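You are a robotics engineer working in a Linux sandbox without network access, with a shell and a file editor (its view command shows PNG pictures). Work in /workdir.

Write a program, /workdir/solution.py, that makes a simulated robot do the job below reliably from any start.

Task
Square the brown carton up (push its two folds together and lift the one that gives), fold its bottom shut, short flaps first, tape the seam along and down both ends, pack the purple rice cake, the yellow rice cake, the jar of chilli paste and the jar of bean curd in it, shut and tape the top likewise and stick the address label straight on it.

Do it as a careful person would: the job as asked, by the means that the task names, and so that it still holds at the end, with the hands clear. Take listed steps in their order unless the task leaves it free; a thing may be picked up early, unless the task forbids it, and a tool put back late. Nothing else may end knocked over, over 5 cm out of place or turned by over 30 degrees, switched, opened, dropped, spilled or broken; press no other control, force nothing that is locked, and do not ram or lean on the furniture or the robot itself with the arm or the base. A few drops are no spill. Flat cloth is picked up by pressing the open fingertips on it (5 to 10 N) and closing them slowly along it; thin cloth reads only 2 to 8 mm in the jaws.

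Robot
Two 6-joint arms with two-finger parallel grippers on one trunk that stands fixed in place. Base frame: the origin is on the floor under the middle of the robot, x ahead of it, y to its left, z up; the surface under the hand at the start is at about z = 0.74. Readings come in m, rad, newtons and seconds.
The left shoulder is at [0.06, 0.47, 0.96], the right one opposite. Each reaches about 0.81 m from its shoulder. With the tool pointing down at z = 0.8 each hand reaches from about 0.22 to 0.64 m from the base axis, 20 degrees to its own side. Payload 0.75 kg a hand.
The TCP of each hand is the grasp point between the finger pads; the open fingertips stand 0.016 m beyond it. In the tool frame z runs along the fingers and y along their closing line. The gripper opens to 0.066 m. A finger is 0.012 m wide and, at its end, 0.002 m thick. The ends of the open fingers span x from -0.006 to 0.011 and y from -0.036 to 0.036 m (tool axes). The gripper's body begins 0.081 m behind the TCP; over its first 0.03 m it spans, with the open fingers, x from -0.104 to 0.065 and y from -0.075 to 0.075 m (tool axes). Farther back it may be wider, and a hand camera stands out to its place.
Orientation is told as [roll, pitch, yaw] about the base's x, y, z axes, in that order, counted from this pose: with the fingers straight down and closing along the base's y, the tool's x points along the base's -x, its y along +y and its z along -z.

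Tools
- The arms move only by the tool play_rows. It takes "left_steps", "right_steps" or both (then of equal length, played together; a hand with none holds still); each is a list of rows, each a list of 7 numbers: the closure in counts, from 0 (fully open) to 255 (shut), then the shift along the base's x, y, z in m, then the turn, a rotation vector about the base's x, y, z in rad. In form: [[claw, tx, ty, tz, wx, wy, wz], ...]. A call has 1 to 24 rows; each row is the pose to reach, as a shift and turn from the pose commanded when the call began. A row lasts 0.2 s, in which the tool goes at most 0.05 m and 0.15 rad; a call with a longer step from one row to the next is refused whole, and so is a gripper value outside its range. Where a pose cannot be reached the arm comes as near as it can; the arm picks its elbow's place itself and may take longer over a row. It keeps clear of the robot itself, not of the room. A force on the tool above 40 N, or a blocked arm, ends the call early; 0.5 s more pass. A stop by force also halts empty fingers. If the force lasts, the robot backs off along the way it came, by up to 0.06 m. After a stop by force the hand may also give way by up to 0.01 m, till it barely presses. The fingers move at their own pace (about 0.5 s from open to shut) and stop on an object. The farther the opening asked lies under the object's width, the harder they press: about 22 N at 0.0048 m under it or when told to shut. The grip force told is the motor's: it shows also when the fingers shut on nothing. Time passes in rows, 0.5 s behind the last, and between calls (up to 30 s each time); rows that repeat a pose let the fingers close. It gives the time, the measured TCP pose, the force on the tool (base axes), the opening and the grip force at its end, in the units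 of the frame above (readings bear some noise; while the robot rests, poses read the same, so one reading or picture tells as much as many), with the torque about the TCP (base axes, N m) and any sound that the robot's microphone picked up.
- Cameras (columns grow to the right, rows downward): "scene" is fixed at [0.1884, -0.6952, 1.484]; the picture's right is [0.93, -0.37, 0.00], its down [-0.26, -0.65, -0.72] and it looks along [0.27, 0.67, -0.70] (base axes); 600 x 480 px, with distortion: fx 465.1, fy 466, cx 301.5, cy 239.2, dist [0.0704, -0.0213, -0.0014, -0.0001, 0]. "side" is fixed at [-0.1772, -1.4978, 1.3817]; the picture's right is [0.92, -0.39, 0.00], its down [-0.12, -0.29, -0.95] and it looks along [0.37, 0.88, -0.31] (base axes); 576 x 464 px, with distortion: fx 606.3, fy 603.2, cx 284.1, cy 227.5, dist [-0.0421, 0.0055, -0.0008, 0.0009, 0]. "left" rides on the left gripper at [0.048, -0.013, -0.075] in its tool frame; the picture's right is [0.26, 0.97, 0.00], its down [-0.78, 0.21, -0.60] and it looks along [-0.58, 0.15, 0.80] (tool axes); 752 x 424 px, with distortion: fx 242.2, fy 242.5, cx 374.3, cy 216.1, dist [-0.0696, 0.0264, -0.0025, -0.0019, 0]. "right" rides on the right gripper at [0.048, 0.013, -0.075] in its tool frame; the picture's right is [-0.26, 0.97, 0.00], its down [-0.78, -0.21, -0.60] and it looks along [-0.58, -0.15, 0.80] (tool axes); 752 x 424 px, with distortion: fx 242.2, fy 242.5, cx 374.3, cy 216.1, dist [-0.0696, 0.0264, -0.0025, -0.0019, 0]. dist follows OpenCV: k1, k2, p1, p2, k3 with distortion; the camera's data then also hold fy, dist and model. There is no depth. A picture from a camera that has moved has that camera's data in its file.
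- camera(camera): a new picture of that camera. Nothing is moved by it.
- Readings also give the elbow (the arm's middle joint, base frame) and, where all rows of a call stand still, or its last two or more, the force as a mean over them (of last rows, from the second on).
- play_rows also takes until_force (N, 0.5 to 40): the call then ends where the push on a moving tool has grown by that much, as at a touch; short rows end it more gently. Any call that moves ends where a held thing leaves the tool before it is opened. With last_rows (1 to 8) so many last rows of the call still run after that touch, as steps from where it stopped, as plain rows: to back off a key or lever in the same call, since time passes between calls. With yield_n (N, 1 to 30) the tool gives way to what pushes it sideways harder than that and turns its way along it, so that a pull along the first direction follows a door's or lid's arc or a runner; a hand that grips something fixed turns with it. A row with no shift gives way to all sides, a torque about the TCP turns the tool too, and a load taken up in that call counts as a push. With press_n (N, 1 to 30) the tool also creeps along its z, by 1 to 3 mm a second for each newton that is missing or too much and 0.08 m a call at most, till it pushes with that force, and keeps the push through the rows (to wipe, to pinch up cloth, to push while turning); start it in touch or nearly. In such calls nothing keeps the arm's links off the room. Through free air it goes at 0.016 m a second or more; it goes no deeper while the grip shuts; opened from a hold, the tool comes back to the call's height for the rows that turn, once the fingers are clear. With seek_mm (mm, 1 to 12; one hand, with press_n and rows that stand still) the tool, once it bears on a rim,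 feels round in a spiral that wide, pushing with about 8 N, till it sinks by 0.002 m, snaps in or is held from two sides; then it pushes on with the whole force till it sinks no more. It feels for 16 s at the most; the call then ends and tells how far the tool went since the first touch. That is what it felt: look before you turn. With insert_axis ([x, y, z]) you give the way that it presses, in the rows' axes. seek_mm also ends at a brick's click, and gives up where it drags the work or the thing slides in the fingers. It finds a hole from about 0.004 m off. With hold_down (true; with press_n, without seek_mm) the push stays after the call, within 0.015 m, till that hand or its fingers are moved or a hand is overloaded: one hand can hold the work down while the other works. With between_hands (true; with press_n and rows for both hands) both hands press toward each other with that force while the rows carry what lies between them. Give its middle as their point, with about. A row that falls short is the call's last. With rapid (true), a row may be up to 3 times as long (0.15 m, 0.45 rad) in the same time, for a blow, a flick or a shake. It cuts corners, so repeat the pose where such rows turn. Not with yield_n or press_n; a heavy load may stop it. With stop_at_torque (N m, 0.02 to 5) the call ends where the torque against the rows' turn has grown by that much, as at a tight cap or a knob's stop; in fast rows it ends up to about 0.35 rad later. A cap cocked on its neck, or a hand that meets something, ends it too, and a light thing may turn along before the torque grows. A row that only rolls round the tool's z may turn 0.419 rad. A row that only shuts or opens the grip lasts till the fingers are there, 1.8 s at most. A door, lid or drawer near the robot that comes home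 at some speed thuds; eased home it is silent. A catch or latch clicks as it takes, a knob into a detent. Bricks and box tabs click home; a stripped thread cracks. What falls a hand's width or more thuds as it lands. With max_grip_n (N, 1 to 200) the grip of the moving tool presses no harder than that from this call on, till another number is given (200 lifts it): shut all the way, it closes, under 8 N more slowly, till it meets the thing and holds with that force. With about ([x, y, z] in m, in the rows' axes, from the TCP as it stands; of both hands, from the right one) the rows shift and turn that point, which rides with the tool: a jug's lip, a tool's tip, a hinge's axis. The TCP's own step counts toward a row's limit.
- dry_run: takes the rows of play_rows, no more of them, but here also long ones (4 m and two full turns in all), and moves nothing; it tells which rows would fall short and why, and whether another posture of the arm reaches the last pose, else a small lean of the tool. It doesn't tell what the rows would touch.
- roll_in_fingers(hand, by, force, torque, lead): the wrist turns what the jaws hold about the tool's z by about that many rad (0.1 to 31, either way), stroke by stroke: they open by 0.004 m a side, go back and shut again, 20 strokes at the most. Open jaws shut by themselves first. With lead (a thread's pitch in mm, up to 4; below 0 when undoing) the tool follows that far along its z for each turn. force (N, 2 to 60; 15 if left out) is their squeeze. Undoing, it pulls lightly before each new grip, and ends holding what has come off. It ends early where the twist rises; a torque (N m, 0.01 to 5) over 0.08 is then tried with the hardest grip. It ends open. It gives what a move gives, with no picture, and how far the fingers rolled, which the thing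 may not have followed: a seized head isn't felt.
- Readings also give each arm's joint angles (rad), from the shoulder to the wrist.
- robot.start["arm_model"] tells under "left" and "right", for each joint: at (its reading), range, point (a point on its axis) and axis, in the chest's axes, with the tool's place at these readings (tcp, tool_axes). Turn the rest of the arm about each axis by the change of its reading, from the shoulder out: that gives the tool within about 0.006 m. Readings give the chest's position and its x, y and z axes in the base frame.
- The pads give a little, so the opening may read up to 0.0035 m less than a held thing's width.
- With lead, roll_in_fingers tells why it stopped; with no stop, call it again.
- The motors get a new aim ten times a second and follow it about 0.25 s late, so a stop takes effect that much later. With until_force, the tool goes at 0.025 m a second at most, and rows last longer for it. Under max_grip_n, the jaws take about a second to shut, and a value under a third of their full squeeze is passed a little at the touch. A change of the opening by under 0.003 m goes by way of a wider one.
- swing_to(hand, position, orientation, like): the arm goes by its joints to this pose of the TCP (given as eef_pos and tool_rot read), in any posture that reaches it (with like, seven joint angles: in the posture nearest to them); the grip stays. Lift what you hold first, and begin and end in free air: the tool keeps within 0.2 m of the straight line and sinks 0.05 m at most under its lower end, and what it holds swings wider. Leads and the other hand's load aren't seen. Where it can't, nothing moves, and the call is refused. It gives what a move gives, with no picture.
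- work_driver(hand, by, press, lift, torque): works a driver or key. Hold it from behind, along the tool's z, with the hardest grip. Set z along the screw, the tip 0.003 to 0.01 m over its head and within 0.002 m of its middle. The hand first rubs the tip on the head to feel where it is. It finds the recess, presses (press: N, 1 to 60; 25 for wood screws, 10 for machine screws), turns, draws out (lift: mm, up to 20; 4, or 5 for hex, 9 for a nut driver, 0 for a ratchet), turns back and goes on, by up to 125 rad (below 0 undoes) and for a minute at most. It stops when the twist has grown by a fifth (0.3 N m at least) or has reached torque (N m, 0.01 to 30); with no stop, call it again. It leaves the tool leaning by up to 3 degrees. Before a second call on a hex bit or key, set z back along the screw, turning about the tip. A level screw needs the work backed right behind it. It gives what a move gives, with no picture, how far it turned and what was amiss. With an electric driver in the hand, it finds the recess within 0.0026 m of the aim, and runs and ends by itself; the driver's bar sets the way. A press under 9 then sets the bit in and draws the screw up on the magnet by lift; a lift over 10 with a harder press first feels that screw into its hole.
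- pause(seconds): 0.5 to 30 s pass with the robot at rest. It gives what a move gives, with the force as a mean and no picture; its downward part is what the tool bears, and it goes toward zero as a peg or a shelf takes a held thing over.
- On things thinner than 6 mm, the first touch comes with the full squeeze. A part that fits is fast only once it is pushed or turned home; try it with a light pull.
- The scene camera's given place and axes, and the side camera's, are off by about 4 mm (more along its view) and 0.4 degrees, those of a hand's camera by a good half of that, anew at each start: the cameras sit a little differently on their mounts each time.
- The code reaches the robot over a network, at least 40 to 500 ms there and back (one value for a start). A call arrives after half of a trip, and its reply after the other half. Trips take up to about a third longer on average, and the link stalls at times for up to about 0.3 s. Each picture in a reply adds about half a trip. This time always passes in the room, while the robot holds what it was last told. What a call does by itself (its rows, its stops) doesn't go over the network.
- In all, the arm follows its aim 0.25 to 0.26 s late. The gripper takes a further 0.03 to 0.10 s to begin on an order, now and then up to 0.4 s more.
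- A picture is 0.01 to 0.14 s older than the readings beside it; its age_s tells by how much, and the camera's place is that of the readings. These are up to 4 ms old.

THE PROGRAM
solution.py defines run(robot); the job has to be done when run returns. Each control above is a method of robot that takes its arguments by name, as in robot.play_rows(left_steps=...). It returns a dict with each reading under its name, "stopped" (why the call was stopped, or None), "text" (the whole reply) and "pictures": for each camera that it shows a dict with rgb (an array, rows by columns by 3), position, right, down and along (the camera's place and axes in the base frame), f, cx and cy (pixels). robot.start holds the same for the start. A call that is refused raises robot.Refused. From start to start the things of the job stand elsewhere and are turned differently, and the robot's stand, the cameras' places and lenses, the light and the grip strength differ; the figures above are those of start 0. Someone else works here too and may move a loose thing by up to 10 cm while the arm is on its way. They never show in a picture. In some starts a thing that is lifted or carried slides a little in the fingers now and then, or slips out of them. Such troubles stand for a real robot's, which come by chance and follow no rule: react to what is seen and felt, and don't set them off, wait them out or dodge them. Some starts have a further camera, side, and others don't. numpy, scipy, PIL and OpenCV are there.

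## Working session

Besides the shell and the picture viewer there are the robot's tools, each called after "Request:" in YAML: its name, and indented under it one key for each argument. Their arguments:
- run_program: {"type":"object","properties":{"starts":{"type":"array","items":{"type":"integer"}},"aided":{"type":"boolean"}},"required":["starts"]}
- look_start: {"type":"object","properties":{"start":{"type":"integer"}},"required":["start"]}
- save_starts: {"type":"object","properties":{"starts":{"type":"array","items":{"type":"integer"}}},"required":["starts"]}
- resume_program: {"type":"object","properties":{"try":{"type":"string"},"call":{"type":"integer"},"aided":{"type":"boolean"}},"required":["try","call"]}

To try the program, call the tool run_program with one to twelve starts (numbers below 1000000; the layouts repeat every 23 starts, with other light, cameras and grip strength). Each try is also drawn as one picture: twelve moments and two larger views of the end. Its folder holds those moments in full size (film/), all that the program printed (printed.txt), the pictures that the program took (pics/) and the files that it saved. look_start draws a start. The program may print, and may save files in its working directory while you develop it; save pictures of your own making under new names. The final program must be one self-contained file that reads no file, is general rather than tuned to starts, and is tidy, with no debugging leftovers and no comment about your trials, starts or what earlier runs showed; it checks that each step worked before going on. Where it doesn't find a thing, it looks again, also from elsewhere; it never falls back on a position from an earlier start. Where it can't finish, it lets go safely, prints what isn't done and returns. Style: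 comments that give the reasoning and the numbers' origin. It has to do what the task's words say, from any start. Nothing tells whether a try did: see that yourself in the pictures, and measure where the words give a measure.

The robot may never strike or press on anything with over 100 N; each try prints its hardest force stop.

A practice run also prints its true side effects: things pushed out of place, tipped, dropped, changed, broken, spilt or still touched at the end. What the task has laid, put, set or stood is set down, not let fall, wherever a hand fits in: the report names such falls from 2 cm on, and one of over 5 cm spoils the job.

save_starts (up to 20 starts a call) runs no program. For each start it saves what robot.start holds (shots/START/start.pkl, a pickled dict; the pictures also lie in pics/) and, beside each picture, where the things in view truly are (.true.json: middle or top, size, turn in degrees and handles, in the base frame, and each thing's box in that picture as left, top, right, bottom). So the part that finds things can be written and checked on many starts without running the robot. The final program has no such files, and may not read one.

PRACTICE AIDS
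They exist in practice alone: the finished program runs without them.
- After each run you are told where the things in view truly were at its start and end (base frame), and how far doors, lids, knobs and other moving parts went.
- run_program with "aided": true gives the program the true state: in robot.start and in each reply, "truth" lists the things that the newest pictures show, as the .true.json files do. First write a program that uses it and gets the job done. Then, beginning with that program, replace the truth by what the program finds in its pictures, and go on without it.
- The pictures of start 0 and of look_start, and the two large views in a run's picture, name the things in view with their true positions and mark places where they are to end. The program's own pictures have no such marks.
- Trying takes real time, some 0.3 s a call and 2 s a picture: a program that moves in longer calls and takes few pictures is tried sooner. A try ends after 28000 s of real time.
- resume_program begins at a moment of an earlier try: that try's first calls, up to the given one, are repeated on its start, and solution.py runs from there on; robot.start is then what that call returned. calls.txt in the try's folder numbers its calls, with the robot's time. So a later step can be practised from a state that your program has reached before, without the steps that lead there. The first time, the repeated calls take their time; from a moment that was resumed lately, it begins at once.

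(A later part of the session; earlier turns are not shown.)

Request:
run_program:
  starts: [56,57,58,59,60,61,62,64,66,69,70,75]
  aided: true

```text
start 56: the program ran to its end; ended at 1133 s after 639 calls; force stops 0; side effects: none; picture: runs/091_start56/film.png
truly, at the start (base frame, m): brown carton middle [0.286, -0.052, 0.742], turned -91.0 degrees; purple rice cake middle [0.361, 0.18, 0.758], turned -172.0 degrees; brown carton inside top [0.236, -0.051, 0.828], turned -91.0 degrees; yellow rice cake middle [0.242, 0.286, 0.758], turned 37.0 degrees; jar of chilli paste middle [0.552, 0.039, 0.769], turned -95.0 degrees; jar of bean curd middle [0.466, 0.121, 0.769], turned -85.0 degrees; address label middle [0.511, 0.249, 0.815], turned -66.0 degrees; brown carton left top flap middle [0.382, -0.019, 0.749], turned to 0.0 degrees (shut 90.0, open 0.0); brown carton front top flap middle [0.385, -0.054, 0.742], turned to 0.0 degrees (shut 90.0, open 0.0); brown carton left wall middle [0.287, -0.017, 0.749], turned to 2.0 degrees (shut 90.0, open 0.0); brown carton back top flap middle [0.381, -0.224, 0.752], turned to 0.0 degrees (shut 90.0, open 0.0); brown carton left bottom flap middle [0.192, -0.015, 0.749], turned to 0.0 degrees (shut 90.0, open 0.0); brown carton back wall middle [0.282, -0.222, 0.752], turned to 178.0 degrees (shut 90.0, open 0.0); brown carton front bottom flap middle [0.187, -0.05, 0.742], turned to 0.0 degrees (shut 90.0, open 0.0); brown carton right top flap middle [0.376, -0.259, 0.745], turned to -0.0 degrees (shut 90.0, open 0.0); brown carton right wall middle [0.281, -0.257, 0.745], turned to 2.0 degrees (shut 90.0, open 0.0)
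truly, at the end (base frame, m): brown carton middle [0.354, -0.097, 0.797], turned 152.0 degrees; purple rice cake middle [0.354, -0.05, 0.764], turned -110.0 degrees; brown carton inside top [0.395, -0.021, 0.748], turned 152.0 degrees; yellow rice cake middle [0.388, 0.019, 0.764], turned 69.0 degrees; jar of chilli paste middle [0.447, -0.098, 0.776], turned -112.0 degrees; jar of bean curd middle [0.488, -0.02, 0.776], turned -126.0 degrees; address label middle [0.42, 0.011, 0.855], turned -116.0 degrees; red tape gun middle [0.464, -0.48, 0.769], turned 21.0 degrees; label feeder middle [0.535, 0.259, 0.777], turned -66.0 degrees; brown carton front top flap middle [0.374, -0.059, 0.853], turned to 90.2 degrees (shut 90.0, open 0.0); brown carton left top flap middle [0.463, -0.058, 0.849], turned to 90.0 degrees (shut 90.0, open 0.0); brown carton right top flap middle [0.325, 0.017, 0.849], turned to 90.0 degrees (shut 90.0, open 0.0)
truly, parts that move: brown carton left top flap turns from 90 (shut) to 0 (open) degrees: 0 at the start, 0 to 104 on the way, 90 at the end; brown carton front top flap turns from 90 (shut) to 0 (open) degrees: 0 at the start, -51.8 to 90.3 on the way, 90.2 at the end; brown carton left wall turns from 90 (shut) to 0 (open) degrees: 2 at the start, 2 to 135 on the way, 89.3 at the end; brown carton back top flap turns from 90 (shut) to 0 (open) degrees: 0 at the start, -53.6 to 90.3 on the way, 90.3 at the end; brown carton left bottom flap turns from 90 (shut) to 0 (open) degrees: 0 at the start, -0.9 to 152.7 on the way, 89.7 at the end; brown carton back wall turns from 90 (shut) to 0 (open) degrees: 178 at the start, 45 to 178 on the way, 90.7 at the end; brown carton front bottom flap turns from 90 (shut) to 0 (open) degrees: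 0 at the start, -56.4 to 90.3 on the way, 90 at the end; brown carton right top flap turns from 90 (shut) to 0 (open) degrees: -0 at the start, -0 to 139.6 on the way, 90 at the end
survey@7 clear@51 square@119 stand@141  329    flaps start_short_flaps:134 ('-3,0', -1) 90 bbf=-23 bw=89 fbf=-28 lbf=80 ltf=0 lw=91 rbf=77 rtf=0 rw=91
 364 route of right short by 17 mm in ['fold_bottom', 'drag_by_flap']
bottom@227 tape1@354 over@369 pack@439 top@467 tape2@598 1095 label ('2,-2,-3', array([ 1., -2., -5., -7.])) true ('25,35,57', -89, 36)
1128 label ('8,3', array([2.])) true ('8,41,0', -88, 0)
label@639

start 57: the program ran to its end; ended at 1240 s after 630 calls; force stops 0; side effects: none; picture: runs/091_start57/film.png
truly, at the start (base frame, m): brown carton middle [0.354, -0.01, 0.742], turned -72.0 degrees; purple rice cake middle [0.327, 0.215, 0.758], turned 73.0 degrees; brown carton inside top [0.307, -0.025, 0.828], turned -72.0 degrees; yellow rice cake middle [0.289, 0.351, 0.758], turned 104.0 degrees; jar of chilli paste middle [0.463, 0.211, 0.769], turned 165.0 degrees; jar of bean curd middle [0.542, 0.175, 0.769], turned 178.0 degrees; address label middle [0.523, 0.341, 0.815], turned -84.0 degrees; brown carton left wall middle [0.344, 0.023, 0.749], turned to 2.0 degrees (shut 90.0, open 0.0); brown carton left bottom flap middle [0.253, -0.005, 0.749], turned to 0.0 degrees (shut 90.0, open 0.0); brown carton front bottom flap middle [0.26, -0.04, 0.742], turned to 0.0 degrees (shut 90.0, open 0.0); brown carton back wall middle [0.406, -0.172, 0.752], turned to 178.0 degrees (shut 90.0, open 0.0); brown carton left top flap middle [0.434, 0.052, 0.749], turned to 0.0 degrees (shut 90.0, open 0.0); brown carton front top flap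 middle [0.449, 0.02, 0.742], turned to 0.0 degrees (shut 90.0, open 0.0); brown carton back bottom flap middle [0.312, -0.202, 0.752], turned to 0.0 degrees (shut 90.0, open 0.0); brown carton back top flap middle [0.5, -0.142, 0.752], turned to 0.0 degrees (shut 90.0, open 0.0); brown carton right wall middle [0.417, -0.206, 0.745], turned to 2.0 degrees (shut 90.0, open 0.0)
truly, at the end (base frame, m): brown carton middle [0.361, -0.095, 0.797], turned 153.0 degrees; purple rice cake middle [0.345, -0.04, 0.765], turned 60.0 degrees; brown carton inside top [0.401, -0.018, 0.748], turned 153.0 degrees; yellow rice cake middle [0.386, 0.027, 0.765], turned 59.0 degrees; jar of chilli paste middle [0.453, -0.091, 0.776], turned 88.0 degrees; jar of bean curd middle [0.483, -0.015, 0.776], turned -163.0 degrees; address label middle [0.523, 0.341, 0.815], turned -84.0 degrees; brown carton front top flap middle [0.377, -0.065, 0.88], turned to 51.6 degrees (shut 90.0, open 0.0); brown carton back top flap middle [0.423, 0.029, 0.879], turned to 53.3 degrees (shut 90.0, open 0.0); brown carton right top flap middle [0.33, 0.019, 0.851], turned to 88.0 degrees (shut 90.0, open 0.0); brown carton right wall middle [0.292, 0.039, 0.797], turned to 89.3 degrees (shut 90.0, open 0.0); brown carton back wall middle [0.439, 0.06, 0.797], turned to 90.7 degrees (shut 90.0, open 0.0); brown carton left top flap middle [0.47, -0.054, 0.851], turned to 87.9 degrees (shut 90.0, open 0.0); brown carton right bottom flap middle [0.33, 0.019, 0.745], turned to 89.7 degrees (shut 90.0, open 0.0); brown carton front bottom flap middle [0.381, -0.057, 0.742], turned to 90.0 degrees (shut 90.0, open 0.0); brown carton back bottom flap middle [0.419, 0.022, 0.742], turned to 90.0 degrees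 (shut 90.0, open 0.0)
truly, parts that move: brown carton left wall turns from 90 (shut) to 0 (open) degrees: 2 at the start, 2 to 135 on the way, 89.3 at the end; brown carton left bottom flap turns from 90 (shut) to 0 (open) degrees: 0 at the start, -6 to 155.2 on the way, 89.7 at the end; brown carton front bottom flap turns from 90 (shut) to 0 (open) degrees: 0 at the start, -50.5 to 90.4 on the way, 90 at the end; brown carton back wall turns from 90 (shut) to 0 (open) degrees: 178 at the start, 45 to 178 on the way, 90.7 at the end; brown carton left top flap turns from 90 (shut) to 0 (open) degrees: 0 at the start, 0 to 91.9 on the way, 87.9 at the end; brown carton front top flap turns from 90 (shut) to 0 (open) degrees: 0 at the start, -50.4 to 90.3 on the way, 51.6 at the end; brown carton back bottom flap turns from 90 (shut) to 0 (open) degrees: 0 at the start, -46.1 to 90.3 on the way, 90 at the end; brown carton back top flap turns from 90 (shut) to 0 (open) degrees: 0 at the start, -58 to 90.3 on the way, 53.3 at the end
   6 find label feeder NOT FOUND [0.523 0.341 6.   ]
survey@10   67 ! pick:154 stopped in row 3 (left hand): the held thing left the tool; the commanded pose is now the measured one
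  67 (pick:154) the left hand lost what it held
  67 FAILED in clear  goods:205 goods:193 goods:154
clear@47 square@131 stand@152  389    flaps start_short_flaps:134 ('8,-6', 0) 90 bbf=-22 bw=90 fbf=-24 lbf=72 ltf=0 lw=90 rbf=76 rtf=1 rw=90
 429 route of right short by 14 mm in ['fold_bottom', 'drag_by_flap']
bottom@245  496 find tape gun [ 0.5  -0.35  0.52] err -1,13,3 109/0.81
 501 find tape gun [ 0.5  -0.34  1.43] err -1,17,3 81/0.96
tape1@375 over@399  806 find purple rice cake NOT FOUND [  0.252   0.224 163.   ]
 810 find purple rice cake [  0.25   0.25 -17.44] err 1,30,-0 213/0.99
 831 find purple rice cake [  0.34   0.24 -33.36] err -1,18,2 196/1.00
pack@485 top@513 1050 find tape gun [ 0.5  -0.33 23.97] err -4,16,3 108/0.84
1053 find tape gun [ 0.5  -0.33 24.13] err -2,19,3 102/0.78
1059 find tape gun [ 0.5  -0.33 24.25] err -2,18,3 109/0.95
1099 ! draw_tape:271 stopped in row 11 (right hand): the held thing left the tool; the commanded pose is now the measured one
1099 (draw_tape:271) the right hand lost what it held
1099 FAILED in tape2  tape:317 tape:271
1119 find tape gun NOT FOUND [  0.55   -0.399 160.   ]
1133 find tape gun NOT FOUND [  0.55   -0.399 160.   ]
1153 find tape gun NOT FOUND [ 0.498 -0.379  0.   ]
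1157 find tape gun NOT FOUND [ 0.498 -0.379  0.   ]
1170 find tape gun NOT FOUND [ 0.498 -0.379  0.   ]
1190 find tape gun NOT FOUND [ 0.508 -0.387 -1.   ]
1194 find tape gun NOT FOUND [ 0.508 -0.387 -1.   ]
1199 find tape gun NOT FOUND None
1204 find tape gun NOT FOUND None
1204 (find_again:279) the tape gun is nowhere to be seen
1204 FAILED in tape2  tape:316 tape:72 tape:48 eyes:279
1223 find tape gun NOT FOUND [ 0.508 -0.387 -1.   ]
1226 find tape gun NOT FOUND [ 0.508 -0.387 -1.   ]
1231 find tape gun NOT FOUND None
1236 find tape gun NOT FOUND None
1236 (find_again:279) the tape gun is nowhere to be seen
1236 FAILED in tape2  tape:316 tape:72 tape:48 eyes:279

start 58: the program ran to its end; ended at 1111 s after 635 calls; force stops 0; side effects: none; picture: runs/091_start58/film.png
truly, at the start (base frame, m): brown carton middle [0.268, -0.081, 0.742], turned -84.0 degrees; purple rice cake middle [0.284, 0.106, 0.758], turned -84.0 degrees; brown carton inside top [0.219, -0.086, 0.828], turned -84.0 degrees; yellow rice cake middle [0.315, 0.249, 0.758], turned 160.0 degrees; jar of chilli paste middle [0.469, 0.104, 0.769], turned -98.0 degrees; jar of bean curd middle [0.545, -0.028, 0.769], turned -179.0 degrees; address label middle [0.549, 0.219, 0.815], turned -93.0 degrees; brown carton left top flap middle [0.359, -0.037, 0.749], turned to 0.0 degrees (shut 90.0, open 0.0); brown carton front top flap middle [0.367, -0.071, 0.742], turned to 0.0 degrees (shut 90.0, open 0.0); brown carton left wall middle [0.265, -0.046, 0.749], turned to 2.0 degrees (shut 90.0, open 0.0); brown carton back top flap middle [0.383, -0.24, 0.752], turned to 0.0 degrees (shut 90.0, open 0.0); brown carton back wall middle [0.285, -0.25, 0.752], turned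 to 178.0 degrees (shut 90.0, open 0.0); brown carton left bottom flap middle [0.17, -0.056, 0.749], turned to 0.0 degrees (shut 90.0, open 0.0); brown carton front bottom flap middle [0.17, -0.091, 0.742], turned to 0.0 degrees (shut 90.0, open 0.0); brown carton right top flap middle [0.383, -0.276, 0.745], turned to -0.0 degrees (shut 90.0, open 0.0); brown carton right wall middle [0.289, -0.285, 0.745], turned to 2.0 degrees (shut 90.0, open 0.0)
truly, at the end (base frame, m): brown carton middle [0.348, -0.093, 0.797], turned 151.0 degrees; purple rice cake middle [0.335, -0.04, 0.765], turned -119.0 degrees; brown carton inside top [0.39, -0.017, 0.748], turned 151.0 degrees; yellow rice cake middle [0.38, 0.028, 0.765], turned 61.0 degrees; jar of chilli paste middle [0.44, -0.097, 0.776], turned -118.0 degrees; jar of bean curd middle [0.479, -0.021, 0.776], turned -143.0 degrees; address label middle [0.41, 0.01, 0.855], turned -118.0 degrees; red tape gun middle [0.49, -0.497, 0.769], turned 19.0 degrees; brown carton front top flap middle [0.369, -0.055, 0.853], turned to 90.1 degrees (shut 90.0, open 0.0); brown carton right top flap middle [0.321, 0.022, 0.849], turned to 90.0 degrees (shut 90.0, open 0.0); brown carton left top flap middle [0.458, -0.055, 0.849], turned to 90.0 degrees (shut 90.0, open 0.0); label feeder middle [0.575, 0.218, 0.777], turned -93.0 degrees
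truly, parts that move: brown carton left top flap turns from 90 (shut) to 0 (open) degrees: 0 at the start, -0.8 to 115.9 on the way, 90 at the end; brown carton front top flap turns from 90 (shut) to 0 (open) degrees: 0 at the start, -53.7 to 90.3 on the way, 90.1 at the end; brown carton left wall turns from 90 (shut) to 0 (open) degrees: 2 at the start, 2 to 135 on the way, 89.5 at the end; brown carton back top flap turns from 90 (shut) to 0 (open) degrees: 0 at the start, -55.7 to 90.3 on the way, 90.3 at the end; brown carton back wall turns from 90 (shut) to 0 (open) degrees: 178 at the start, 45 to 178 on the way, 90.5 at the end; brown carton left bottom flap turns from 90 (shut) to 0 (open) degrees: 0 at the start, -1.9 to 156.2 on the way, 89.7 at the end; brown carton front bottom flap turns from 90 (shut) to 0 (open) degrees: 0 at the start, -60.4 to 90.4 on the way, 90 at the end; brown carton right top flap turns from 90 (shut) to 0 (open) degrees: -0 at the start, -0 to 139.2 on the way, 90 at the end
survey@7 clear@43 square@116 stand@136  315    flaps start_short_flaps:134 ('-7,3', 0) 90 bbf=-15 bw=90 fbf=-31 lbf=82 ltf=0 lw=90 rbf=81 rtf=0 rw=90
 351 route of right short by 14 mm in ['fold_bottom', 'drag_by_flap']
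bottom@224 tape1@343 over@356 pack@426 top@455 tape2@586 1068 label ('0,6,1', array([ 4., -2., -6., -6.])) true ('21,43,63', -86, 35)
1072 label ('2,3,4', array([-0.,  0., -9., -6.])) true ('24,37,66', -90, 35)
1106 label ('4,-3', array([1.])) true ('4,35,0', -89, 0)
label@635

start 59: the program ran to its end; ended at 1636 s after 860 calls; force stops 0; side effects: none; picture: runs/091_start59/film.png
truly, at the start (base frame, m): brown carton middle [0.441, -0.014, 0.742], turned -83.0 degrees; purple rice cake middle [0.27, 0.199, 0.758], turned 12.0 degrees; brown carton inside top [0.392, -0.021, 0.828], turned -83.0 degrees; yellow rice cake middle [0.38, 0.374, 0.758], turned -60.0 degrees; jar of chilli paste middle [0.399, 0.171, 0.769], turned -7.0 degrees; jar of bean curd middle [0.602, 0.141, 0.769], turned -151.0 degrees; address label middle [0.541, 0.32, 0.815], turned -81.0 degrees; brown carton left bottom flap middle [0.342, 0.008, 0.749], turned to 0.0 degrees (shut 90.0, open 0.0); brown carton front bottom flap middle [0.343, -0.027, 0.742], turned to 0.0 degrees (shut 90.0, open 0.0); brown carton left wall middle [0.437, 0.02, 0.749], turned to 2.0 degrees (shut 90.0, open 0.0); label feeder middle [0.567, 0.324, 0.777], turned -81.0 degrees; brown carton back bottom flap middle [0.364, -0.195, 0.752], turned to 0.0 degrees (shut 90.0, open 0.0); brown carton back wall middle [0.463, -0.183, 0.752], turned to 178.0 degrees (shut 90.0, open 0.0); brown carton left top flap middle [0.531, 0.032, 0.749], turned to 0.0 degrees (shut 90.0, open 0.0); brown carton front top flap middle [0.539, -0.002, 0.742], turned to 0.0 degrees (shut 90.0, open 0.0); brown carton right bottom flap middle [0.373, -0.23, 0.745], turned to -0.0 degrees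 (shut 90.0, open 0.0)
truly, at the end (base frame, m): brown carton middle [0.358, -0.05, 0.797], turned 140.0 degrees; purple rice cake middle [0.37, -0.007, 0.764], turned 62.0 degrees; brown carton inside top [0.414, 0.016, 0.748], turned 140.0 degrees; yellow rice cake middle [0.416, 0.057, 0.764], turned -131.0 degrees; jar of chilli paste middle [0.444, -0.077, 0.776], turned -10.0 degrees; jar of bean curd middle [0.496, -0.008, 0.776], turned -172.0 degrees; address label middle [0.446, 0.038, 0.855], turned -129.0 degrees; red tape gun middle [0.461, -0.398, 0.769], turned 24.0 degrees; brown carton right top flap middle [0.354, 0.067, 0.849], turned to 89.9 degrees (shut 90.0, open 0.0); label feeder middle [0.567, 0.324, 0.777], turned -81.0 degrees; brown carton right wall middle [0.321, 0.095, 0.797], turned to 89.8 degrees (shut 90.0, open 0.0); brown carton back top flap middle [0.442, 0.05, 0.853], turned to 90.2 degrees (shut 90.0, open 0.0)
truly, parts that move: brown carton left bottom flap turns from 90 (shut) to 0 (open) degrees: 0 at the start, 0 to 157.8 on the way, 89.7 at the end; brown carton front bottom flap turns from 90 (shut) to 0 (open) degrees: 0 at the start, -60.4 to 90.5 on the way, 90 at the end; brown carton left wall turns from 90 (shut) to 0 (open) degrees: 2 at the start, 2 to 135 on the way, 89.8 at the end; brown carton back bottom flap turns from 90 (shut) to 0 (open) degrees: 0 at the start, -26 to 90.5 on the way, 90 at the end; brown carton back wall turns from 90 (shut) to 0 (open) degrees: 178 at the start, 45 to 178 on the way, 90.2 at the end; brown carton left top flap turns from 90 (shut) to 0 (open) degrees: 0 at the start, 0 to 105.3 on the way, 89.9 at the end; brown carton front top flap turns from 90 (shut) to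 0 (open) degrees: 0 at the start, -60.6 to 90.3 on the way, 90.2 at the end; brown carton right bottom flap turns from 90 (shut) to 0 (open) degrees: -0 at the start, -3.1 to 149.5 on the way, 89.7 at the end
survey@7   35 find jar of bean curd [0.6  0.16 4.74] err 0,15,0 70/1.00
clear@46  113 find flat carton [  0.43  -0.07 -99.05] err 3,13,1 413/1.00
 135 (part_the_layers:89) the carton's layers did not part
 170 (part_the_layers:89) the carton's layers did not part
 195 find flat carton [   0.44   -0.07 -101.09] err 1,13,-0 409/0.99
square@177 stand@199  445    flaps start_short_flaps:134 ('15,12', -2) 90 bbf=-13 bw=86 fbf=-31 lbf=78 ltf=0 lw=94 rbf=83 rtf=1 rw=94
 482 route of right short by 14 mm in ['fold_bottom', 'drag_by_flap']
bottom@291 tape1@412 over@428  847 find yellow rice cake [ 0.37  0.34 32.34] err 11,16,2 112/0.81
pack@497 top@526 1129 (check_long_flaps:68) a long flap stays up
1129 FAILED in tape2  tape:315 fold:68
1261 (check_long_flaps:68) a long flap stays up
1261 FAILED in tape2  tape:315 fold:68
tape2@792 1532 ! take_label:49 stopped in row 6 (left hand): the held thing left the tool; the commanded pose is now the measured one
1540 label None true ('-107,311,-40', -45, 0)
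1543 label None true ('-107,311,-40', -45, 0)
1545 label None true ('-107,311,-40', -45, 0)
1545 (stick_label:98) the label is not in the fingers
1545 FAILED in label  label:98
1592 label ('-1,1,-16', array([-1., -1., -1., -7.])) true ('20,37,42', -90, 37)
1629 label ('10,1', array([2.])) true ('11,39,0', -89, 0)
label@860

start 60: the program ran to its end; ended at 713 s after 423 calls; force stops 0; side effects: pc carton left is still touched; pc carton left top is still touched; pc carton back bottom is still touched; pc carton front bottom is still touched; pc gun is still touched; picture: runs/091_start60/film.png
truly, at the start (base frame, m): brown carton middle [0.369, -0.099, 0.742], turned -96.0 degrees; purple rice cake middle [0.296, 0.112, 0.758], turned 103.0 degrees; brown carton inside top [0.319, -0.094, 0.828], turned -96.0 degrees; yellow rice cake middle [0.406, 0.332, 0.758], turned 145.0 degrees; jar of chilli paste middle [0.331, 0.205, 0.769], turned -95.0 degrees; jar of bean curd middle [0.616, 0.048, 0.769], turned 50.0 degrees; address label middle [0.56, 0.173, 0.815], turned -64.0 degrees; brown carton left wall middle [0.372, -0.064, 0.749], turned to 2.0 degrees (shut 90.0, open 0.0); brown carton left bottom flap middle [0.278, -0.055, 0.749], turned to 0.0 degrees (shut 90.0, open 0.0); brown carton front bottom flap middle [0.27, -0.089, 0.742], turned to 0.0 degrees (shut 90.0, open 0.0); brown carton left top flap middle [0.467, -0.074, 0.749], turned to 0.0 degrees (shut 90.0, open 0.0); brown carton front top flap middle [0.467, -0.109, 0.742], turned to 0.0 degrees (shut 90.0, open 0.0); brown carton back wall middle [0.352, -0.268, 0.752], turned to 178.0 degrees (shut 90.0, open 0.0); brown carton back bottom flap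 middle [0.253, -0.258, 0.752], turned to 0.0 degrees (shut 90.0, open 0.0); brown carton back top flap middle [0.45, -0.278, 0.752], turned to 0.0 degrees (shut 90.0, open 0.0); brown carton right wall middle [0.348, -0.304, 0.745], turned to 2.0 degrees (shut 90.0, open 0.0)
truly, at the end (base frame, m): brown carton middle [0.297, -0.151, 0.882], turned -1.0 degrees; purple rice cake middle [0.538, 0.32, 0.758], turned 147.0 degrees; brown carton inside top [0.298, -0.064, 0.931], turned -1.0 degrees; yellow rice cake middle [0.406, 0.332, 0.758], turned 145.0 degrees; jar of chilli paste middle [0.331, 0.205, 0.769], turned -95.0 degrees; jar of bean curd middle [0.312, 0.35, 0.769], turned -23.0 degrees; address label middle [0.559, 0.174, 0.815], turned -65.0 degrees; brown carton left bottom flap middle [0.218, -0.062, 0.929], turned to 96.0 degrees (shut 90.0, open 0.0); brown carton back bottom flap middle [0.296, -0.02, 0.939], turned to 88.4 degrees (shut 90.0, open 0.0); brown carton front bottom flap middle [0.297, -0.108, 0.937], turned to 90.3 degrees (shut 90.0, open 0.0); red tape gun middle [0.491, -0.078, 1.028], turned -175.0 degrees; brown carton left wall middle [0.175, -0.062, 0.881], turned to 90.8 degrees (shut 90.0, open 0.0); brown carton back wall middle [0.297, 0.023, 0.882], turned to 89.2 degrees (shut 90.0, open 0.0); brown carton right bottom flap middle [0.376, -0.066, 0.934], turned to 90.0 degrees (shut 90.0, open 0.0); brown carton left top flap middle [0.176, -0.062, 0.786], turned to 0.4 degrees (shut 90.0, open 0.0); brown carton right wall middle [0.419, -0.065, 0.882], turned to 90.8 degrees (shut 90.0, open 0.0)
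truly, parts that move: brown carton left wall turns from 90 (shut) to 0 (open) degrees: 2 at the start, 2 to 135 on the way, 90.8 at the end; brown carton left bottom flap turns from 90 (shut) to 0 (open) degrees: 0 at the start, -2.1 to 160.6 on the way, 96 at the end; brown carton front bottom flap turns from 90 (shut) to 0 (open) degrees: 0 at the start, -63.7 to 90.4 on the way, 90.3 at the end; brown carton left top flap turns from 90 (shut) to 0 (open) degrees: 0 at the start, 0 to 0.4 on the way, 0.4 at the end; brown carton front top flap turns from 90 (shut) to 0 (open) degrees: 0 at the start, -1.6 to 4.3 on the way, -0.6 at the end; brown carton back wall turns from 90 (shut) to 0 (open) degrees: 178 at the start, 45 to 178 on the way, 89.2 at the end; brown carton back bottom flap turns from 90 (shut) to 0 (open) degrees: 0 at the start, -24.3 to 90.3 on the way, 88.4 at the end; brown carton back top flap turns from 90 (shut) to 0 (open) degrees: 0 at the start, -1.5 to 9.4 on the way, -0.5 at the end
survey@7 clear@32 square@100 stand@116  265    flaps start_short_flaps:134 ('10,5', -3) 90 bbf=-12 bw=85 fbf=-30 lbf=75 ltf=-0 lw=95 rbf=72 rtf=0 rw=95
 300 route of right short by 21 mm in ['fold_bottom', 'drag_by_flap']
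bottom@206  421 find tape gun [ 0.53 -0.49  4.49] err 10,20,3 112/0.80
 424 find tape gun [ 0.53 -0.49  3.94] err 11,24,3 89/0.68
 428 find tape gun [ 0.53 -0.49  4.42] err 11,21,3 132/0.94
 488 (roll_on_wall:204) a hand finds nothing to bear on
 488 FAILED in tape1  tape:317 tape:276 tape:214 tape:204
 537 find tape gun [ 0.54 -0.49  8.66] err 9,20,3 110/0.81
 540 find tape gun [ 0.54 -0.49  9.31] err 9,22,3 130/0.94
 590 (roll_on_wall:204) a hand finds nothing to bear on
 590 FAILED in tape1  tape:317 tape:276 tape:214 tape:204
 641 find tape gun [ 0.54 -0.5   6.72] err 14,21,4 109/0.80
 644 find tape gun [ 0.54 -0.5   6.6 ] err 9,21,4 130/0.93
 712 (roll_on_wall:204) a hand finds nothing to bear on
 712 FAILED in tape1  tape:317 tape:276 tape:214 tape:204

start 61: the program ran to its end; ended at 654 s after 394 calls; force stops 0; side effects: none; picture: runs/091_start61/film.png
truly, at the start (base frame, m): brown carton middle [0.447, -0.077, 0.742], turned -100.0 degrees; purple rice cake middle [0.337, 0.172, 0.758], turned 10.0 degrees; brown carton inside top [0.399, -0.068, 0.828], turned -100.0 degrees; yellow rice cake middle [0.354, 0.309, 0.758], turned 106.0 degrees; jar of chilli paste middle [0.421, 0.217, 0.769], turned -80.0 degrees; jar of bean curd middle [0.603, 0.118, 0.769], turned 86.0 degrees; address label middle [0.562, 0.223, 0.815], turned -89.0 degrees; brown carton front bottom flap middle [0.35, -0.059, 0.742], turned to 0.0 degrees (shut 90.0, open 0.0); brown carton left bottom flap middle [0.36, -0.025, 0.749], turned to 0.0 degrees (shut 90.0, open 0.0); brown carton back bottom flap middle [0.32, -0.226, 0.752], turned to 0.0 degrees (shut 90.0, open 0.0); brown carton left wall middle [0.454, -0.042, 0.749], turned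 to 2.0 degrees (shut 90.0, open 0.0); brown carton back wall middle [0.417, -0.244, 0.752], turned to 178.0 degrees (shut 90.0, open 0.0); brown carton right bottom flap middle [0.317, -0.261, 0.745], turned to -0.0 degrees (shut 90.0, open 0.0); brown carton right wall middle [0.411, -0.279, 0.745], turned to 2.0 degrees (shut 90.0, open 0.0); brown carton front top flap middle [0.545, -0.094, 0.742], turned to 0.0 degrees (shut 90.0, open 0.0); brown carton left top flap middle [0.547, -0.059, 0.749], turned to 0.0 degrees (shut 90.0, open 0.0)
truly, at the end (base frame, m): brown carton middle [0.336, -0.151, 0.881], turned -29.0 degrees; purple rice cake middle [0.478, 0.381, 0.758], turned -119.0 degrees; brown carton inside top [0.378, -0.075, 0.931], turned -29.0 degrees; yellow rice cake middle [0.354, 0.309, 0.758], turned 106.0 degrees; jar of chilli paste middle [0.421, 0.217, 0.769], turned -80.0 degrees; jar of bean curd middle [0.315, 0.392, 0.769], turned -14.0 degrees; address label middle [0.562, 0.223, 0.815], turned -89.0 degrees; brown carton front bottom flap middle [0.353, -0.121, 0.963], turned to 52.8 degrees (shut 90.0, open 0.0); brown carton left bottom flap middle [0.311, -0.04, 0.932], turned to 92.1 degrees (shut 90.0, open 0.0); brown carton left wall middle [0.274, -0.017, 0.881], turned to 87.7 degrees (shut 90.0, open 0.0); brown carton back bottom flap middle [0.409, -0.032, 0.963], turned to 52.8 degrees (shut 90.0, open 0.0); brown carton right bottom flap middle [0.451, -0.113, 0.932], turned to 91.1 degrees (shut 90.0, open 0.0); brown carton left top flap middle [0.274, -0.017, 0.787], turned to 0.0 degrees (shut 90.0, open 0.0); brown carton back wall middle [0.426, -0.002, 0.881], turned to 92.3 degrees (shut 90.0, open 0.0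); brown carton front top flap middle [0.336, -0.152, 0.783], turned to -1.1 degrees (shut 90.0, open 0.0); brown carton right wall middle [0.488, -0.135, 0.881], turned to 87.7 degrees (shut 90.0, open 0.0)
truly, parts that move: brown carton front bottom flap turns from 90 (shut) to 0 (open) degrees: 0 at the start, -60.7 to 90.3 on the way, 52.8 at the end; brown carton left bottom flap turns from 90 (shut) to 0 (open) degrees: 0 at the start, -1 to 152.8 on the way, 92.1 at the end; brown carton back bottom flap turns from 90 (shut) to 0 (open) degrees: 0 at the start, -27.8 to 90.3 on the way, 52.8 at the end; brown carton left wall turns from 90 (shut) to 0 (open) degrees: 2 at the start, 2 to 135 on the way, 87.7 at the end; brown carton back wall turns from 90 (shut) to 0 (open) degrees: 178 at the start, 45 to 178 on the way, 92.3 at the end; brown carton right bottom flap turns from 90 (shut) to 0 (open) degrees: -0 at the start, -0.8 to 151.4 on the way, 91.1 at the end; brown carton right wall turns from 90 (shut) to 0 (open) degrees: 2 at the start, 2 to 135 on the way, 87.7 at the end; brown carton front top flap turns from 90 (shut) to 0 (open) degrees: 0 at the start, -2.7 to 2.2 on the way, -1.1 at the end
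survey@7   50 find jar of bean curd [0.6  0.13 1.44] err -2,12,0 72/1.00
clear@32  114 (part_the_layers:89) the carton's layers did not part
 159 (part_the_layers:89) the carton's layers did not part
 204 (part_the_layers:89) the carton's layers did not part
square@216 stand@232  458    flaps start_short_flaps:134 ('6,3', -1) 90 bbf=-12 bw=88 fbf=-31 lbf=82 ltf=0 lw=92 rbf=79 rtf=0 rw=92
 496 route of right short by 16 mm in ['fold_bottom', 'drag_by_flap']
bottom@322  588 ! take_gun:98 stopped in row 19 (right hand): the held thing left the tool; the commanded pose is now the measured one
 588 (take_gun:98) the right hand lost what it held
 588 FAILED in tape1  tape:316 tape:98
 607 find tape gun NOT FOUND [  0.449  -0.513 137.   ]
 610 find tape gun NOT FOUND [  0.449  -0.513 137.   ]
 615 find tape gun NOT FOUND None
 621 find tape gun NOT FOUND None
 621 (find_again:279) the tape gun is nowhere to be seen
 621 FAILED in tape1  tape:316 tape:72 tape:48 eyes:279
 637 find tape gun NOT FOUND [  0.449  -0.513 137.   ]
 641 find tape gun NOT FOUND [  0.449  -0.513 137.   ]
 645 find tape gun NOT FOUND None
 652 find tape gun NOT FOUND None
 652 (find_again:279) the tape gun is nowhere to be seen
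 652 FAILED in tape1  tape:316 tape:72 tape:48 eyes:279

start 62: the program ran to its end; ended at 1370 s after 804 calls; force stops 0; side effects: none; picture: runs/091_start62/film.png
truly, at the start (base frame, m): brown carton middle [0.41, -0.015, 0.742], turned -90.0 degrees; purple rice cake middle [0.335, 0.185, 0.758], turned -87.0 degrees; brown carton inside top [0.36, -0.015, 0.828], turned -90.0 degrees; yellow rice cake middle [0.302, 0.298, 0.758], turned -35.0 degrees; jar of chilli paste middle [0.42, 0.278, 0.769], turned 174.0 degrees; jar of bean curd middle [0.616, 0.156, 0.769], turned 180.0 degrees; address label middle [0.515, 0.285, 0.815], turned -90.0 degrees; brown carton left bottom flap middle [0.315, 0.02, 0.749], turned to 0.0 degrees (shut 90.0, open 0.0); brown carton left wall middle [0.41, 0.02, 0.749], turned to 2.0 degrees (shut 90.0, open 0.0); brown carton front bottom flap middle [0.311, -0.015, 0.742], turned to 0.0 degrees (shut 90.0, open 0.0); brown carton left top flap middle [0.505, 0.02, 0.749], turned to 0.0 degrees (shut 90.0, open 0.0); brown carton front top flap middle [0.509, -0.015, 0.742], turned to 0.0 degrees (shut 90.0, open 0.0); brown carton back bottom flap middle [0.311, -0.185, 0.752], turned to 0.0 degrees (shut 90.0, open 0.0); brown carton back wall middle [0.41, -0.185, 0.752], turned to 178.0 degrees (shut 90.0, open 0.0); brown carton right bottom flap middle [0.315, -0.22, 0.745], turned to -0.0 degrees (shut 90.0, open 0.0); brown carton right wall middle [0.41, -0.22, 0.745], turned to 2.0 degrees (shut 90.0, open 0.0)
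truly, at the end (base frame, m): brown carton middle [0.342, -0.091, 0.797], turned 150.0 degrees; purple rice cake middle [0.331, -0.033, 0.765], turned 61.0 degrees; brown carton inside top [0.386, -0.016, 0.748], turned 150.0 degrees; yellow rice cake middle [0.368, 0.04, 0.765], turned 57.0 degrees; jar of chilli paste middle [0.435, -0.093, 0.776], turned 138.0 degrees; jar of bean curd middle [0.467, -0.012, 0.776], turned 161.0 degrees; address label middle [0.402, 0.014, 0.856], turned -119.0 degrees; red tape gun middle [0.434, -0.422, 0.769], turned 11.0 degrees; label feeder middle [0.541, 0.285, 0.777], turned -90.0 degrees; brown carton front top flap middle [0.364, -0.053, 0.853], turned to 90.2 degrees (shut 90.0, open 0.0); brown carton right top flap middle [0.317, 0.024, 0.849], turned to 90.0 degrees (shut 90.0, open 0.0); brown carton left top flap middle [0.453, -0.055, 0.849], turned to 90.0 degrees (shut 90.0, open 0.0)
truly, parts that move: brown carton left bottom flap turns from 90 (shut) to 0 (open) degrees: 0 at the start, -1.6 to 153.6 on the way, 89.7 at the end; brown carton left wall turns from 90 (shut) to 0 (open) degrees: 2 at the start, 2 to 135 on the way, 89.5 at the end; brown carton front bottom flap turns from 90 (shut) to 0 (open) degrees: 0 at the start, -55.3 to 90.4 on the way, 90 at the end; brown carton left top flap turns from 90 (shut) to 0 (open) degrees: 0 at the start, -0.6 to 119.7 on the way, 90 at the end; brown carton front top flap turns from 90 (shut) to 0 (open) degrees: 0 at the start, -55.3 to 90.3 on the way, 90.2 at the end; brown carton back bottom flap turns from 90 (shut) to 0 (open) degrees: 0 at the start, -46.6 to 90.5 on the way, 90 at the end; brown carton back wall turns from 90 (shut) to 0 (open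) degrees: 178 at the start, 45 to 178 on the way, 90.5 at the end; brown carton right bottom flap turns from 90 (shut) to 0 (open) degrees: -0 at the start, -2.4 to 158.1 on the way, 89.7 at the end
survey@7 clear@20  128 (part_the_layers:89) the carton's layers did not part
 172 (part_the_layers:89) the carton's layers did not part
 219 (part_the_layers:89) the carton's layers did not part
 252 (part_the_layers:89) the carton's layers did not part
 284 (part_the_layers:89) the carton's layers did not part
 395 (square_up:221) the carton does not stay square
 395 FAILED in square  square:221
square@290 stand@310  527    flaps start_short_flaps:134 ('-11,4', -1) 90 bbf=-22 bw=91 fbf=-28 lbf=77 ltf=0 lw=89 rbf=84 rtf=0 rw=89
bottom@385  625 find tape gun [ 0.43 -0.44  8.63] err 4,-18,-1 123/0.83
 627 find tape gun [ 0.43 -0.44  9.45] err 5,-11,-1 111/0.82
tape1@521 over@535 pack@608 top@636 1102 find tape gun [ 0.44 -0.44 10.13] err 7,-14,-1 123/0.83
1105 find tape gun [ 0.44 -0.44  9.75] err 5,-12,-1 105/0.78
tape2@757 1326 label ('3,8,4', array([-1., -0., -7., -6.])) true ('24,45,65', -90, 35)
1330 label ('3,-1,3', array([ 1., -0., -6., -7.])) true ('22,36,65', -88, 36)
1364 label ('1,-2', array([0.])) true ('-1,36,1', -89, 0)
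label@804

start 64: the program ran to its end; ended at 1112 s after 666 calls; force stops 0; side effects: none; picture: runs/091_start64/film.png
truly, at the start (base frame, m): brown carton middle [0.445, -0.087, 0.742], turned -93.0 degrees; purple rice cake middle [0.39, 0.151, 0.758], turned -66.0 degrees; brown carton inside top [0.396, -0.084, 0.828], turned -93.0 degrees; yellow rice cake middle [0.421, 0.276, 0.758], turned -50.0 degrees; jar of chilli paste middle [0.503, 0.155, 0.769], turned -78.0 degrees; jar of bean curd middle [0.634, 0.094, 0.769], turned 152.0 degrees; address label middle [0.598, 0.243, 0.815], turned -73.0 degrees; brown carton left bottom flap middle [0.352, -0.047, 0.749], turned to 0.0 degrees (shut 90.0, open 0.0); brown carton front bottom flap middle [0.347, -0.082, 0.742], turned to 0.0 degrees (shut 90.0, open 0.0); brown carton left wall middle [0.447, -0.051, 0.749], turned to 2.0 degrees (shut 90.0, open 0.0); brown carton back bottom flap middle [0.338, -0.251, 0.752], turned to 0.0 degrees (shut 90.0, open 0.0); label feeder middle [0.623, 0.251, 0.777], turned -73.0 degrees; brown carton back wall middle [0.437, -0.256, 0.752], turned to 178.0 degrees (shut 90.0, open 0.0); brown carton left top flap middle [0.542, -0.056, 0.749], turned to 0.0 degrees (shut 90.0, open 0.0); brown carton front top flap middle [0.544, -0.091, 0.742], turned to 0.0 degrees (shut 90.0, open 0.0); brown carton right bottom flap middle [0.34, -0.287, 0.745], turned to -0.0 degrees (shut 90.0, open 0.0)
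truly, at the end (base frame, m): brown carton middle [0.352, -0.097, 0.797], turned 151.0 degrees; purple rice cake middle [0.345, -0.045, 0.765], turned 65.0 degrees; brown carton inside top [0.394, -0.021, 0.748], turned 151.0 degrees; yellow rice cake middle [0.389, 0.023, 0.764], turned -113.0 degrees; jar of chilli paste middle [0.444, -0.104, 0.776], turned -95.0 degrees; jar of bean curd middle [0.478, -0.02, 0.776], turned 163.0 degrees; address label middle [0.416, 0.012, 0.855], turned -117.0 degrees; red tape gun middle [0.496, -0.493, 0.769], turned 32.0 degrees; brown carton front top flap middle [0.373, -0.059, 0.853], turned to 90.1 degrees (shut 90.0, open 0.0); brown carton left top flap middle [0.462, -0.059, 0.849], turned to 90.0 degrees (shut 90.0, open 0.0)
truly, parts that move: brown carton left bottom flap turns from 90 (shut) to 0 (open) degrees: 0 at the start, 0 to 157.5 on the way, 89.7 at the end; brown carton front bottom flap turns from 90 (shut) to 0 (open) degrees: 0 at the start, -61.7 to 90.4 on the way, 90 at the end; brown carton left wall turns from 90 (shut) to 0 (open) degrees: 2 at the start, 2 to 135 on the way, 89.4 at the end; brown carton back bottom flap turns from 90 (shut) to 0 (open) degrees: 0 at the start, -27.6 to 90.3 on the way, 90 at the end; brown carton back wall turns from 90 (shut) to 0 (open) degrees: 178 at the start, 45 to 178 on the way, 90.6 at the end; brown carton left top flap turns from 90 (shut) to 0 (open) degrees: 0 at the start, 0 to 103 on the way, 90 at the end; brown carton front top flap turns from 90 (shut) to 0 (open) degrees: 0 at the start, -54.6 to 90.3 on the way, 90.1 at the end; brown carton right bottom flap turns from 90 (shut) to 0 (open) degrees: -0 at the start, -0.5 to 151.9 on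 the way, 89.7 at the end
survey@7   30 ! set_aside:183 stopped in row 11 (left hand): the held thing left the tool; the commanded pose is now the measured one
  30 (set_aside:183) the left hand lost what it held
  30 FAILED in clear  goods:205 goods:193 goods:183
  37 find purple rice cake NOT FOUND [ 0.416  0.201 46.   ]
  40 find purple rice cake [ 0.4   0.19 42.31] err -12,-7,-4 159/1.00
clear@41 square@133 stand@149  315    flaps start_short_flaps:134 ('4,6', 0) 90 bbf=-12 bw=91 fbf=-32 lbf=78 ltf=0 lw=89 rbf=81 rtf=-0 rw=89
bottom@238 tape1@364 over@380 pack@458 top@488 tape2@617 1067 label ('0,-2,-1', array([ 3., -1., -5., -6.])) true ('18,38,59', -86, 35)
1071 label ('4,5,-2', array([ 0.,  0., -7., -7.])) true ('23,43,60', -89, 35)
1074 label ('3,0,-2', array([-1., -0., -5., -7.])) true ('22,36,59', -89, 36)
1108 label ('5,5', array([2.])) true ('3,41,0', -88, 0)
label@666

start 66: the program ran to its end; ended at 1211 s after 673 calls; force stops 0; side effects: none; picture: runs/091_start66/film.png
truly, at the start (base frame, m): brown carton middle [0.473, 0.013, 0.742], turned -106.0 degrees; purple rice cake middle [0.328, 0.372, 0.758], turned -123.0 degrees; brown carton inside top [0.425, 0.026, 0.828], turned -106.0 degrees; yellow rice cake middle [0.391, 0.237, 0.758], turned 12.0 degrees; jar of chilli paste middle [0.282, 0.232, 0.769], turned 81.0 degrees; jar of bean curd middle [0.538, 0.193, 0.769], turned -71.0 degrees; address label middle [0.484, 0.337, 0.815], turned -96.0 degrees; brown carton front bottom flap middle [0.378, 0.04, 0.742], turned to 0.0 degrees (shut 90.0, open 0.0); brown carton back bottom flap middle [0.332, -0.124, 0.752], turned to 0.0 degrees (shut 90.0, open 0.0); brown carton left bottom flap middle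 [0.391, 0.072, 0.749], turned to 0.0 degrees (shut 90.0, open 0.0); brown carton back wall middle [0.427, -0.151, 0.752], turned to 178.0 degrees (shut 90.0, open 0.0); brown carton left wall middle [0.483, 0.047, 0.749], turned to 2.0 degrees (shut 90.0, open 0.0); label feeder middle [0.51, 0.335, 0.777], turned -96.0 degrees; brown carton front top flap middle [0.568, -0.014, 0.742], turned to 0.0 degrees (shut 90.0, open 0.0); brown carton back top flap middle [0.522, -0.177, 0.752], turned to 0.0 degrees (shut 90.0, open 0.0); brown carton left top flap middle [0.574, 0.021, 0.749], turned to 0.0 degrees (shut 90.0, open 0.0)
truly, at the end (base frame, m): brown carton middle [0.338, -0.078, 0.797], turned 148.0 degrees; purple rice cake middle [0.339, -0.017, 0.765], turned -122.0 degrees; yellow rice cake middle [0.386, 0.049, 0.764], turned 60.0 degrees; jar of chilli paste middle [0.431, -0.086, 0.776], turned 138.0 degrees; jar of bean curd middle [0.481, -0.011, 0.776], turned -55.0 degrees; address label middle [0.413, 0.022, 0.856], turned -120.0 degrees; label feeder middle [0.51, 0.335, 0.777], turned -96.0 degrees; red tape gun middle [0.54, -0.388, 0.769], turned 18.0 degrees; brown carton right top flap middle [0.318, 0.037, 0.849], turned to 90.0 degrees (shut 90.0, open 0.0); brown carton front top flap middle [0.361, -0.041, 0.853], turned to 90.1 degrees (shut 90.0, open 0.0); brown carton right wall middle [0.281, 0.06, 0.797], turned to 90.0 degrees (shut 90.0, open 0.0); brown carton back top flap middle [0.408, 0.033, 0.853], turned to 90.3 degrees (shut 90.0, open 0.0)
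truly, parts that move: brown carton front bottom flap turns from 90 (shut) to 0 (open) degrees: 0 at the start, -24.5 to 90.6 on the way, 90 at the end; brown carton back bottom flap turns from 90 (shut) to 0 (open) degrees: 0 at the start, -70 to 90.6 on the way, 90 at the end; brown carton left bottom flap turns from 90 (shut) to 0 (open) degrees: 0 at the start, -5.7 to 158.6 on the way, 89.7 at the end; brown carton back wall turns from 90 (shut) to 0 (open) degrees: 178 at the start, 45 to 178 on the way, 90 at the end; brown carton left wall turns from 90 (shut) to 0 (open) degrees: 2 at the start, 2 to 135 on the way, 90 at the end; brown carton front top flap turns from 90 (shut) to 0 (open) degrees: 0 at the start, -53.4 to 90.3 on the way, 90.1 at the end; brown carton back top flap turns from 90 (shut) to 0 (open) degrees: 0 at the start, -57.7 to 90.3 on the way, 90.3 at the end; brown carton left top flap turns from 90 (shut) to 0 (open) degrees: 0 at the start, -8.1 to 112.1 on the way, 90 at the end
   6 find purple rice cake [  0.33   0.41 -36.07] err 7,35,-3 428/0.92
survey@7 clear@18 square@89 stand@103  273    flaps start_short_flaps:134 ('-11,6', -1) 90 bbf=-36 bw=91 fbf=-10 lbf=79 ltf=0 lw=89 rbf=78 rtf=0 rw=89
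bottom@195 tape1@312 over@326  725 (put_in:22) the jar of chilli paste does not go down into the carton
 725 FAILED in pack  pack:44 pack:22
 746 find jar of chilli paste [0.4  0.24 0.37] err -13,-13,0 107/1.00
 771 (put_in:22) the jar of chilli paste does not go down into the carton
 771 FAILED in pack  pack:44 pack:22
 792 find jar of chilli paste [0.4  0.24 0.41] err -13,-12,0 110/1.00
pack@469 top@500 tape2@622 1166 label ('8,20,11', array([ 2., -0., -7., -6.])) true ('29,59,71', -87, 34)
1170 label ('10,4,9', array([ 0.,  1., -9., -8.])) true ('33,41,72', -89, 34)
1172 label ('11,-1,10', array([-0., -2., -8., -8.])) true ('34,35,72', -89, 34)
1206 label ('11,1', array([3.])) true ('11,40,1', -88, 0)
label@673

start 69: the program ran to its end; ended at 1103 s after 668 calls; force stops 0; side effects: pc gun on the floor; picture: runs/091_start69/film.png
truly, at the start (base frame, m): brown carton middle [0.426, -0.101, 0.742], turned -90.0 degrees; purple rice cake middle [0.363, 0.127, 0.758], turned -103.0 degrees; brown carton inside top [0.376, -0.101, 0.828], turned -90.0 degrees; yellow rice cake middle [0.367, 0.221, 0.758], turned -82.0 degrees; jar of chilli paste middle [0.335, 0.339, 0.769], turned -65.0 degrees; jar of bean curd middle [0.529, 0.121, 0.769], turned 94.0 degrees; address label middle [0.617, 0.247, 0.815], turned -68.0 degrees; brown carton left bottom flap middle [0.331, -0.066, 0.749], turned to 0.0 degrees (shut 90.0, open 0.0); brown carton front bottom flap middle [0.327, -0.101, 0.742], turned to 0.0 degrees (shut 90.0, open 0.0); brown carton left wall middle [0.426, -0.066, 0.749], turned to 2.0 degrees (shut 90.0, open 0.0); brown carton back bottom flap middle [0.327, -0.271, 0.752], turned to 0.0 degrees (shut 90.0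, open 0.0); brown carton right bottom flap middle [0.331, -0.306, 0.745], turned to -0.0 degrees (shut 90.0, open 0.0); brown carton back wall middle [0.426, -0.271, 0.752], turned to 178.0 degrees (shut 90.0, open 0.0); brown carton left top flap middle [0.521, -0.066, 0.749], turned to 0.0 degrees (shut 90.0, open 0.0); brown carton front top flap middle [0.525, -0.101, 0.742], turned to 0.0 degrees (shut 90.0, open 0.0); brown carton right wall middle [0.426, -0.306, 0.745], turned to 2.0 degrees (shut 90.0, open 0.0)
truly, at the end (base frame, m): brown carton middle [0.361, -0.093, 0.797], turned 146.0 degrees; purple rice cake middle [0.357, -0.04, 0.765], turned -121.0 degrees; brown carton inside top [0.409, -0.021, 0.748], turned 146.0 degrees; yellow rice cake middle [0.406, 0.025, 0.764], turned -118.0 degrees; jar of chilli paste middle [0.447, -0.097, 0.776], turned -79.0 degrees; jar of bean curd middle [0.493, -0.023, 0.776], turned 116.0 degrees; address label middle [0.435, 0.009, 0.855], turned -123.0 degrees; brown carton front top flap middle [0.385, -0.057, 0.853], turned to 90.2 degrees (shut 90.0, open 0.0); brown carton left top flap middle [0.474, -0.064, 0.849], turned to 90.0 degrees (shut 90.0, open 0.0); brown carton right top flap middle [0.343, 0.024, 0.849], turned to 90.0 degrees (shut 90.0, open 0.0)
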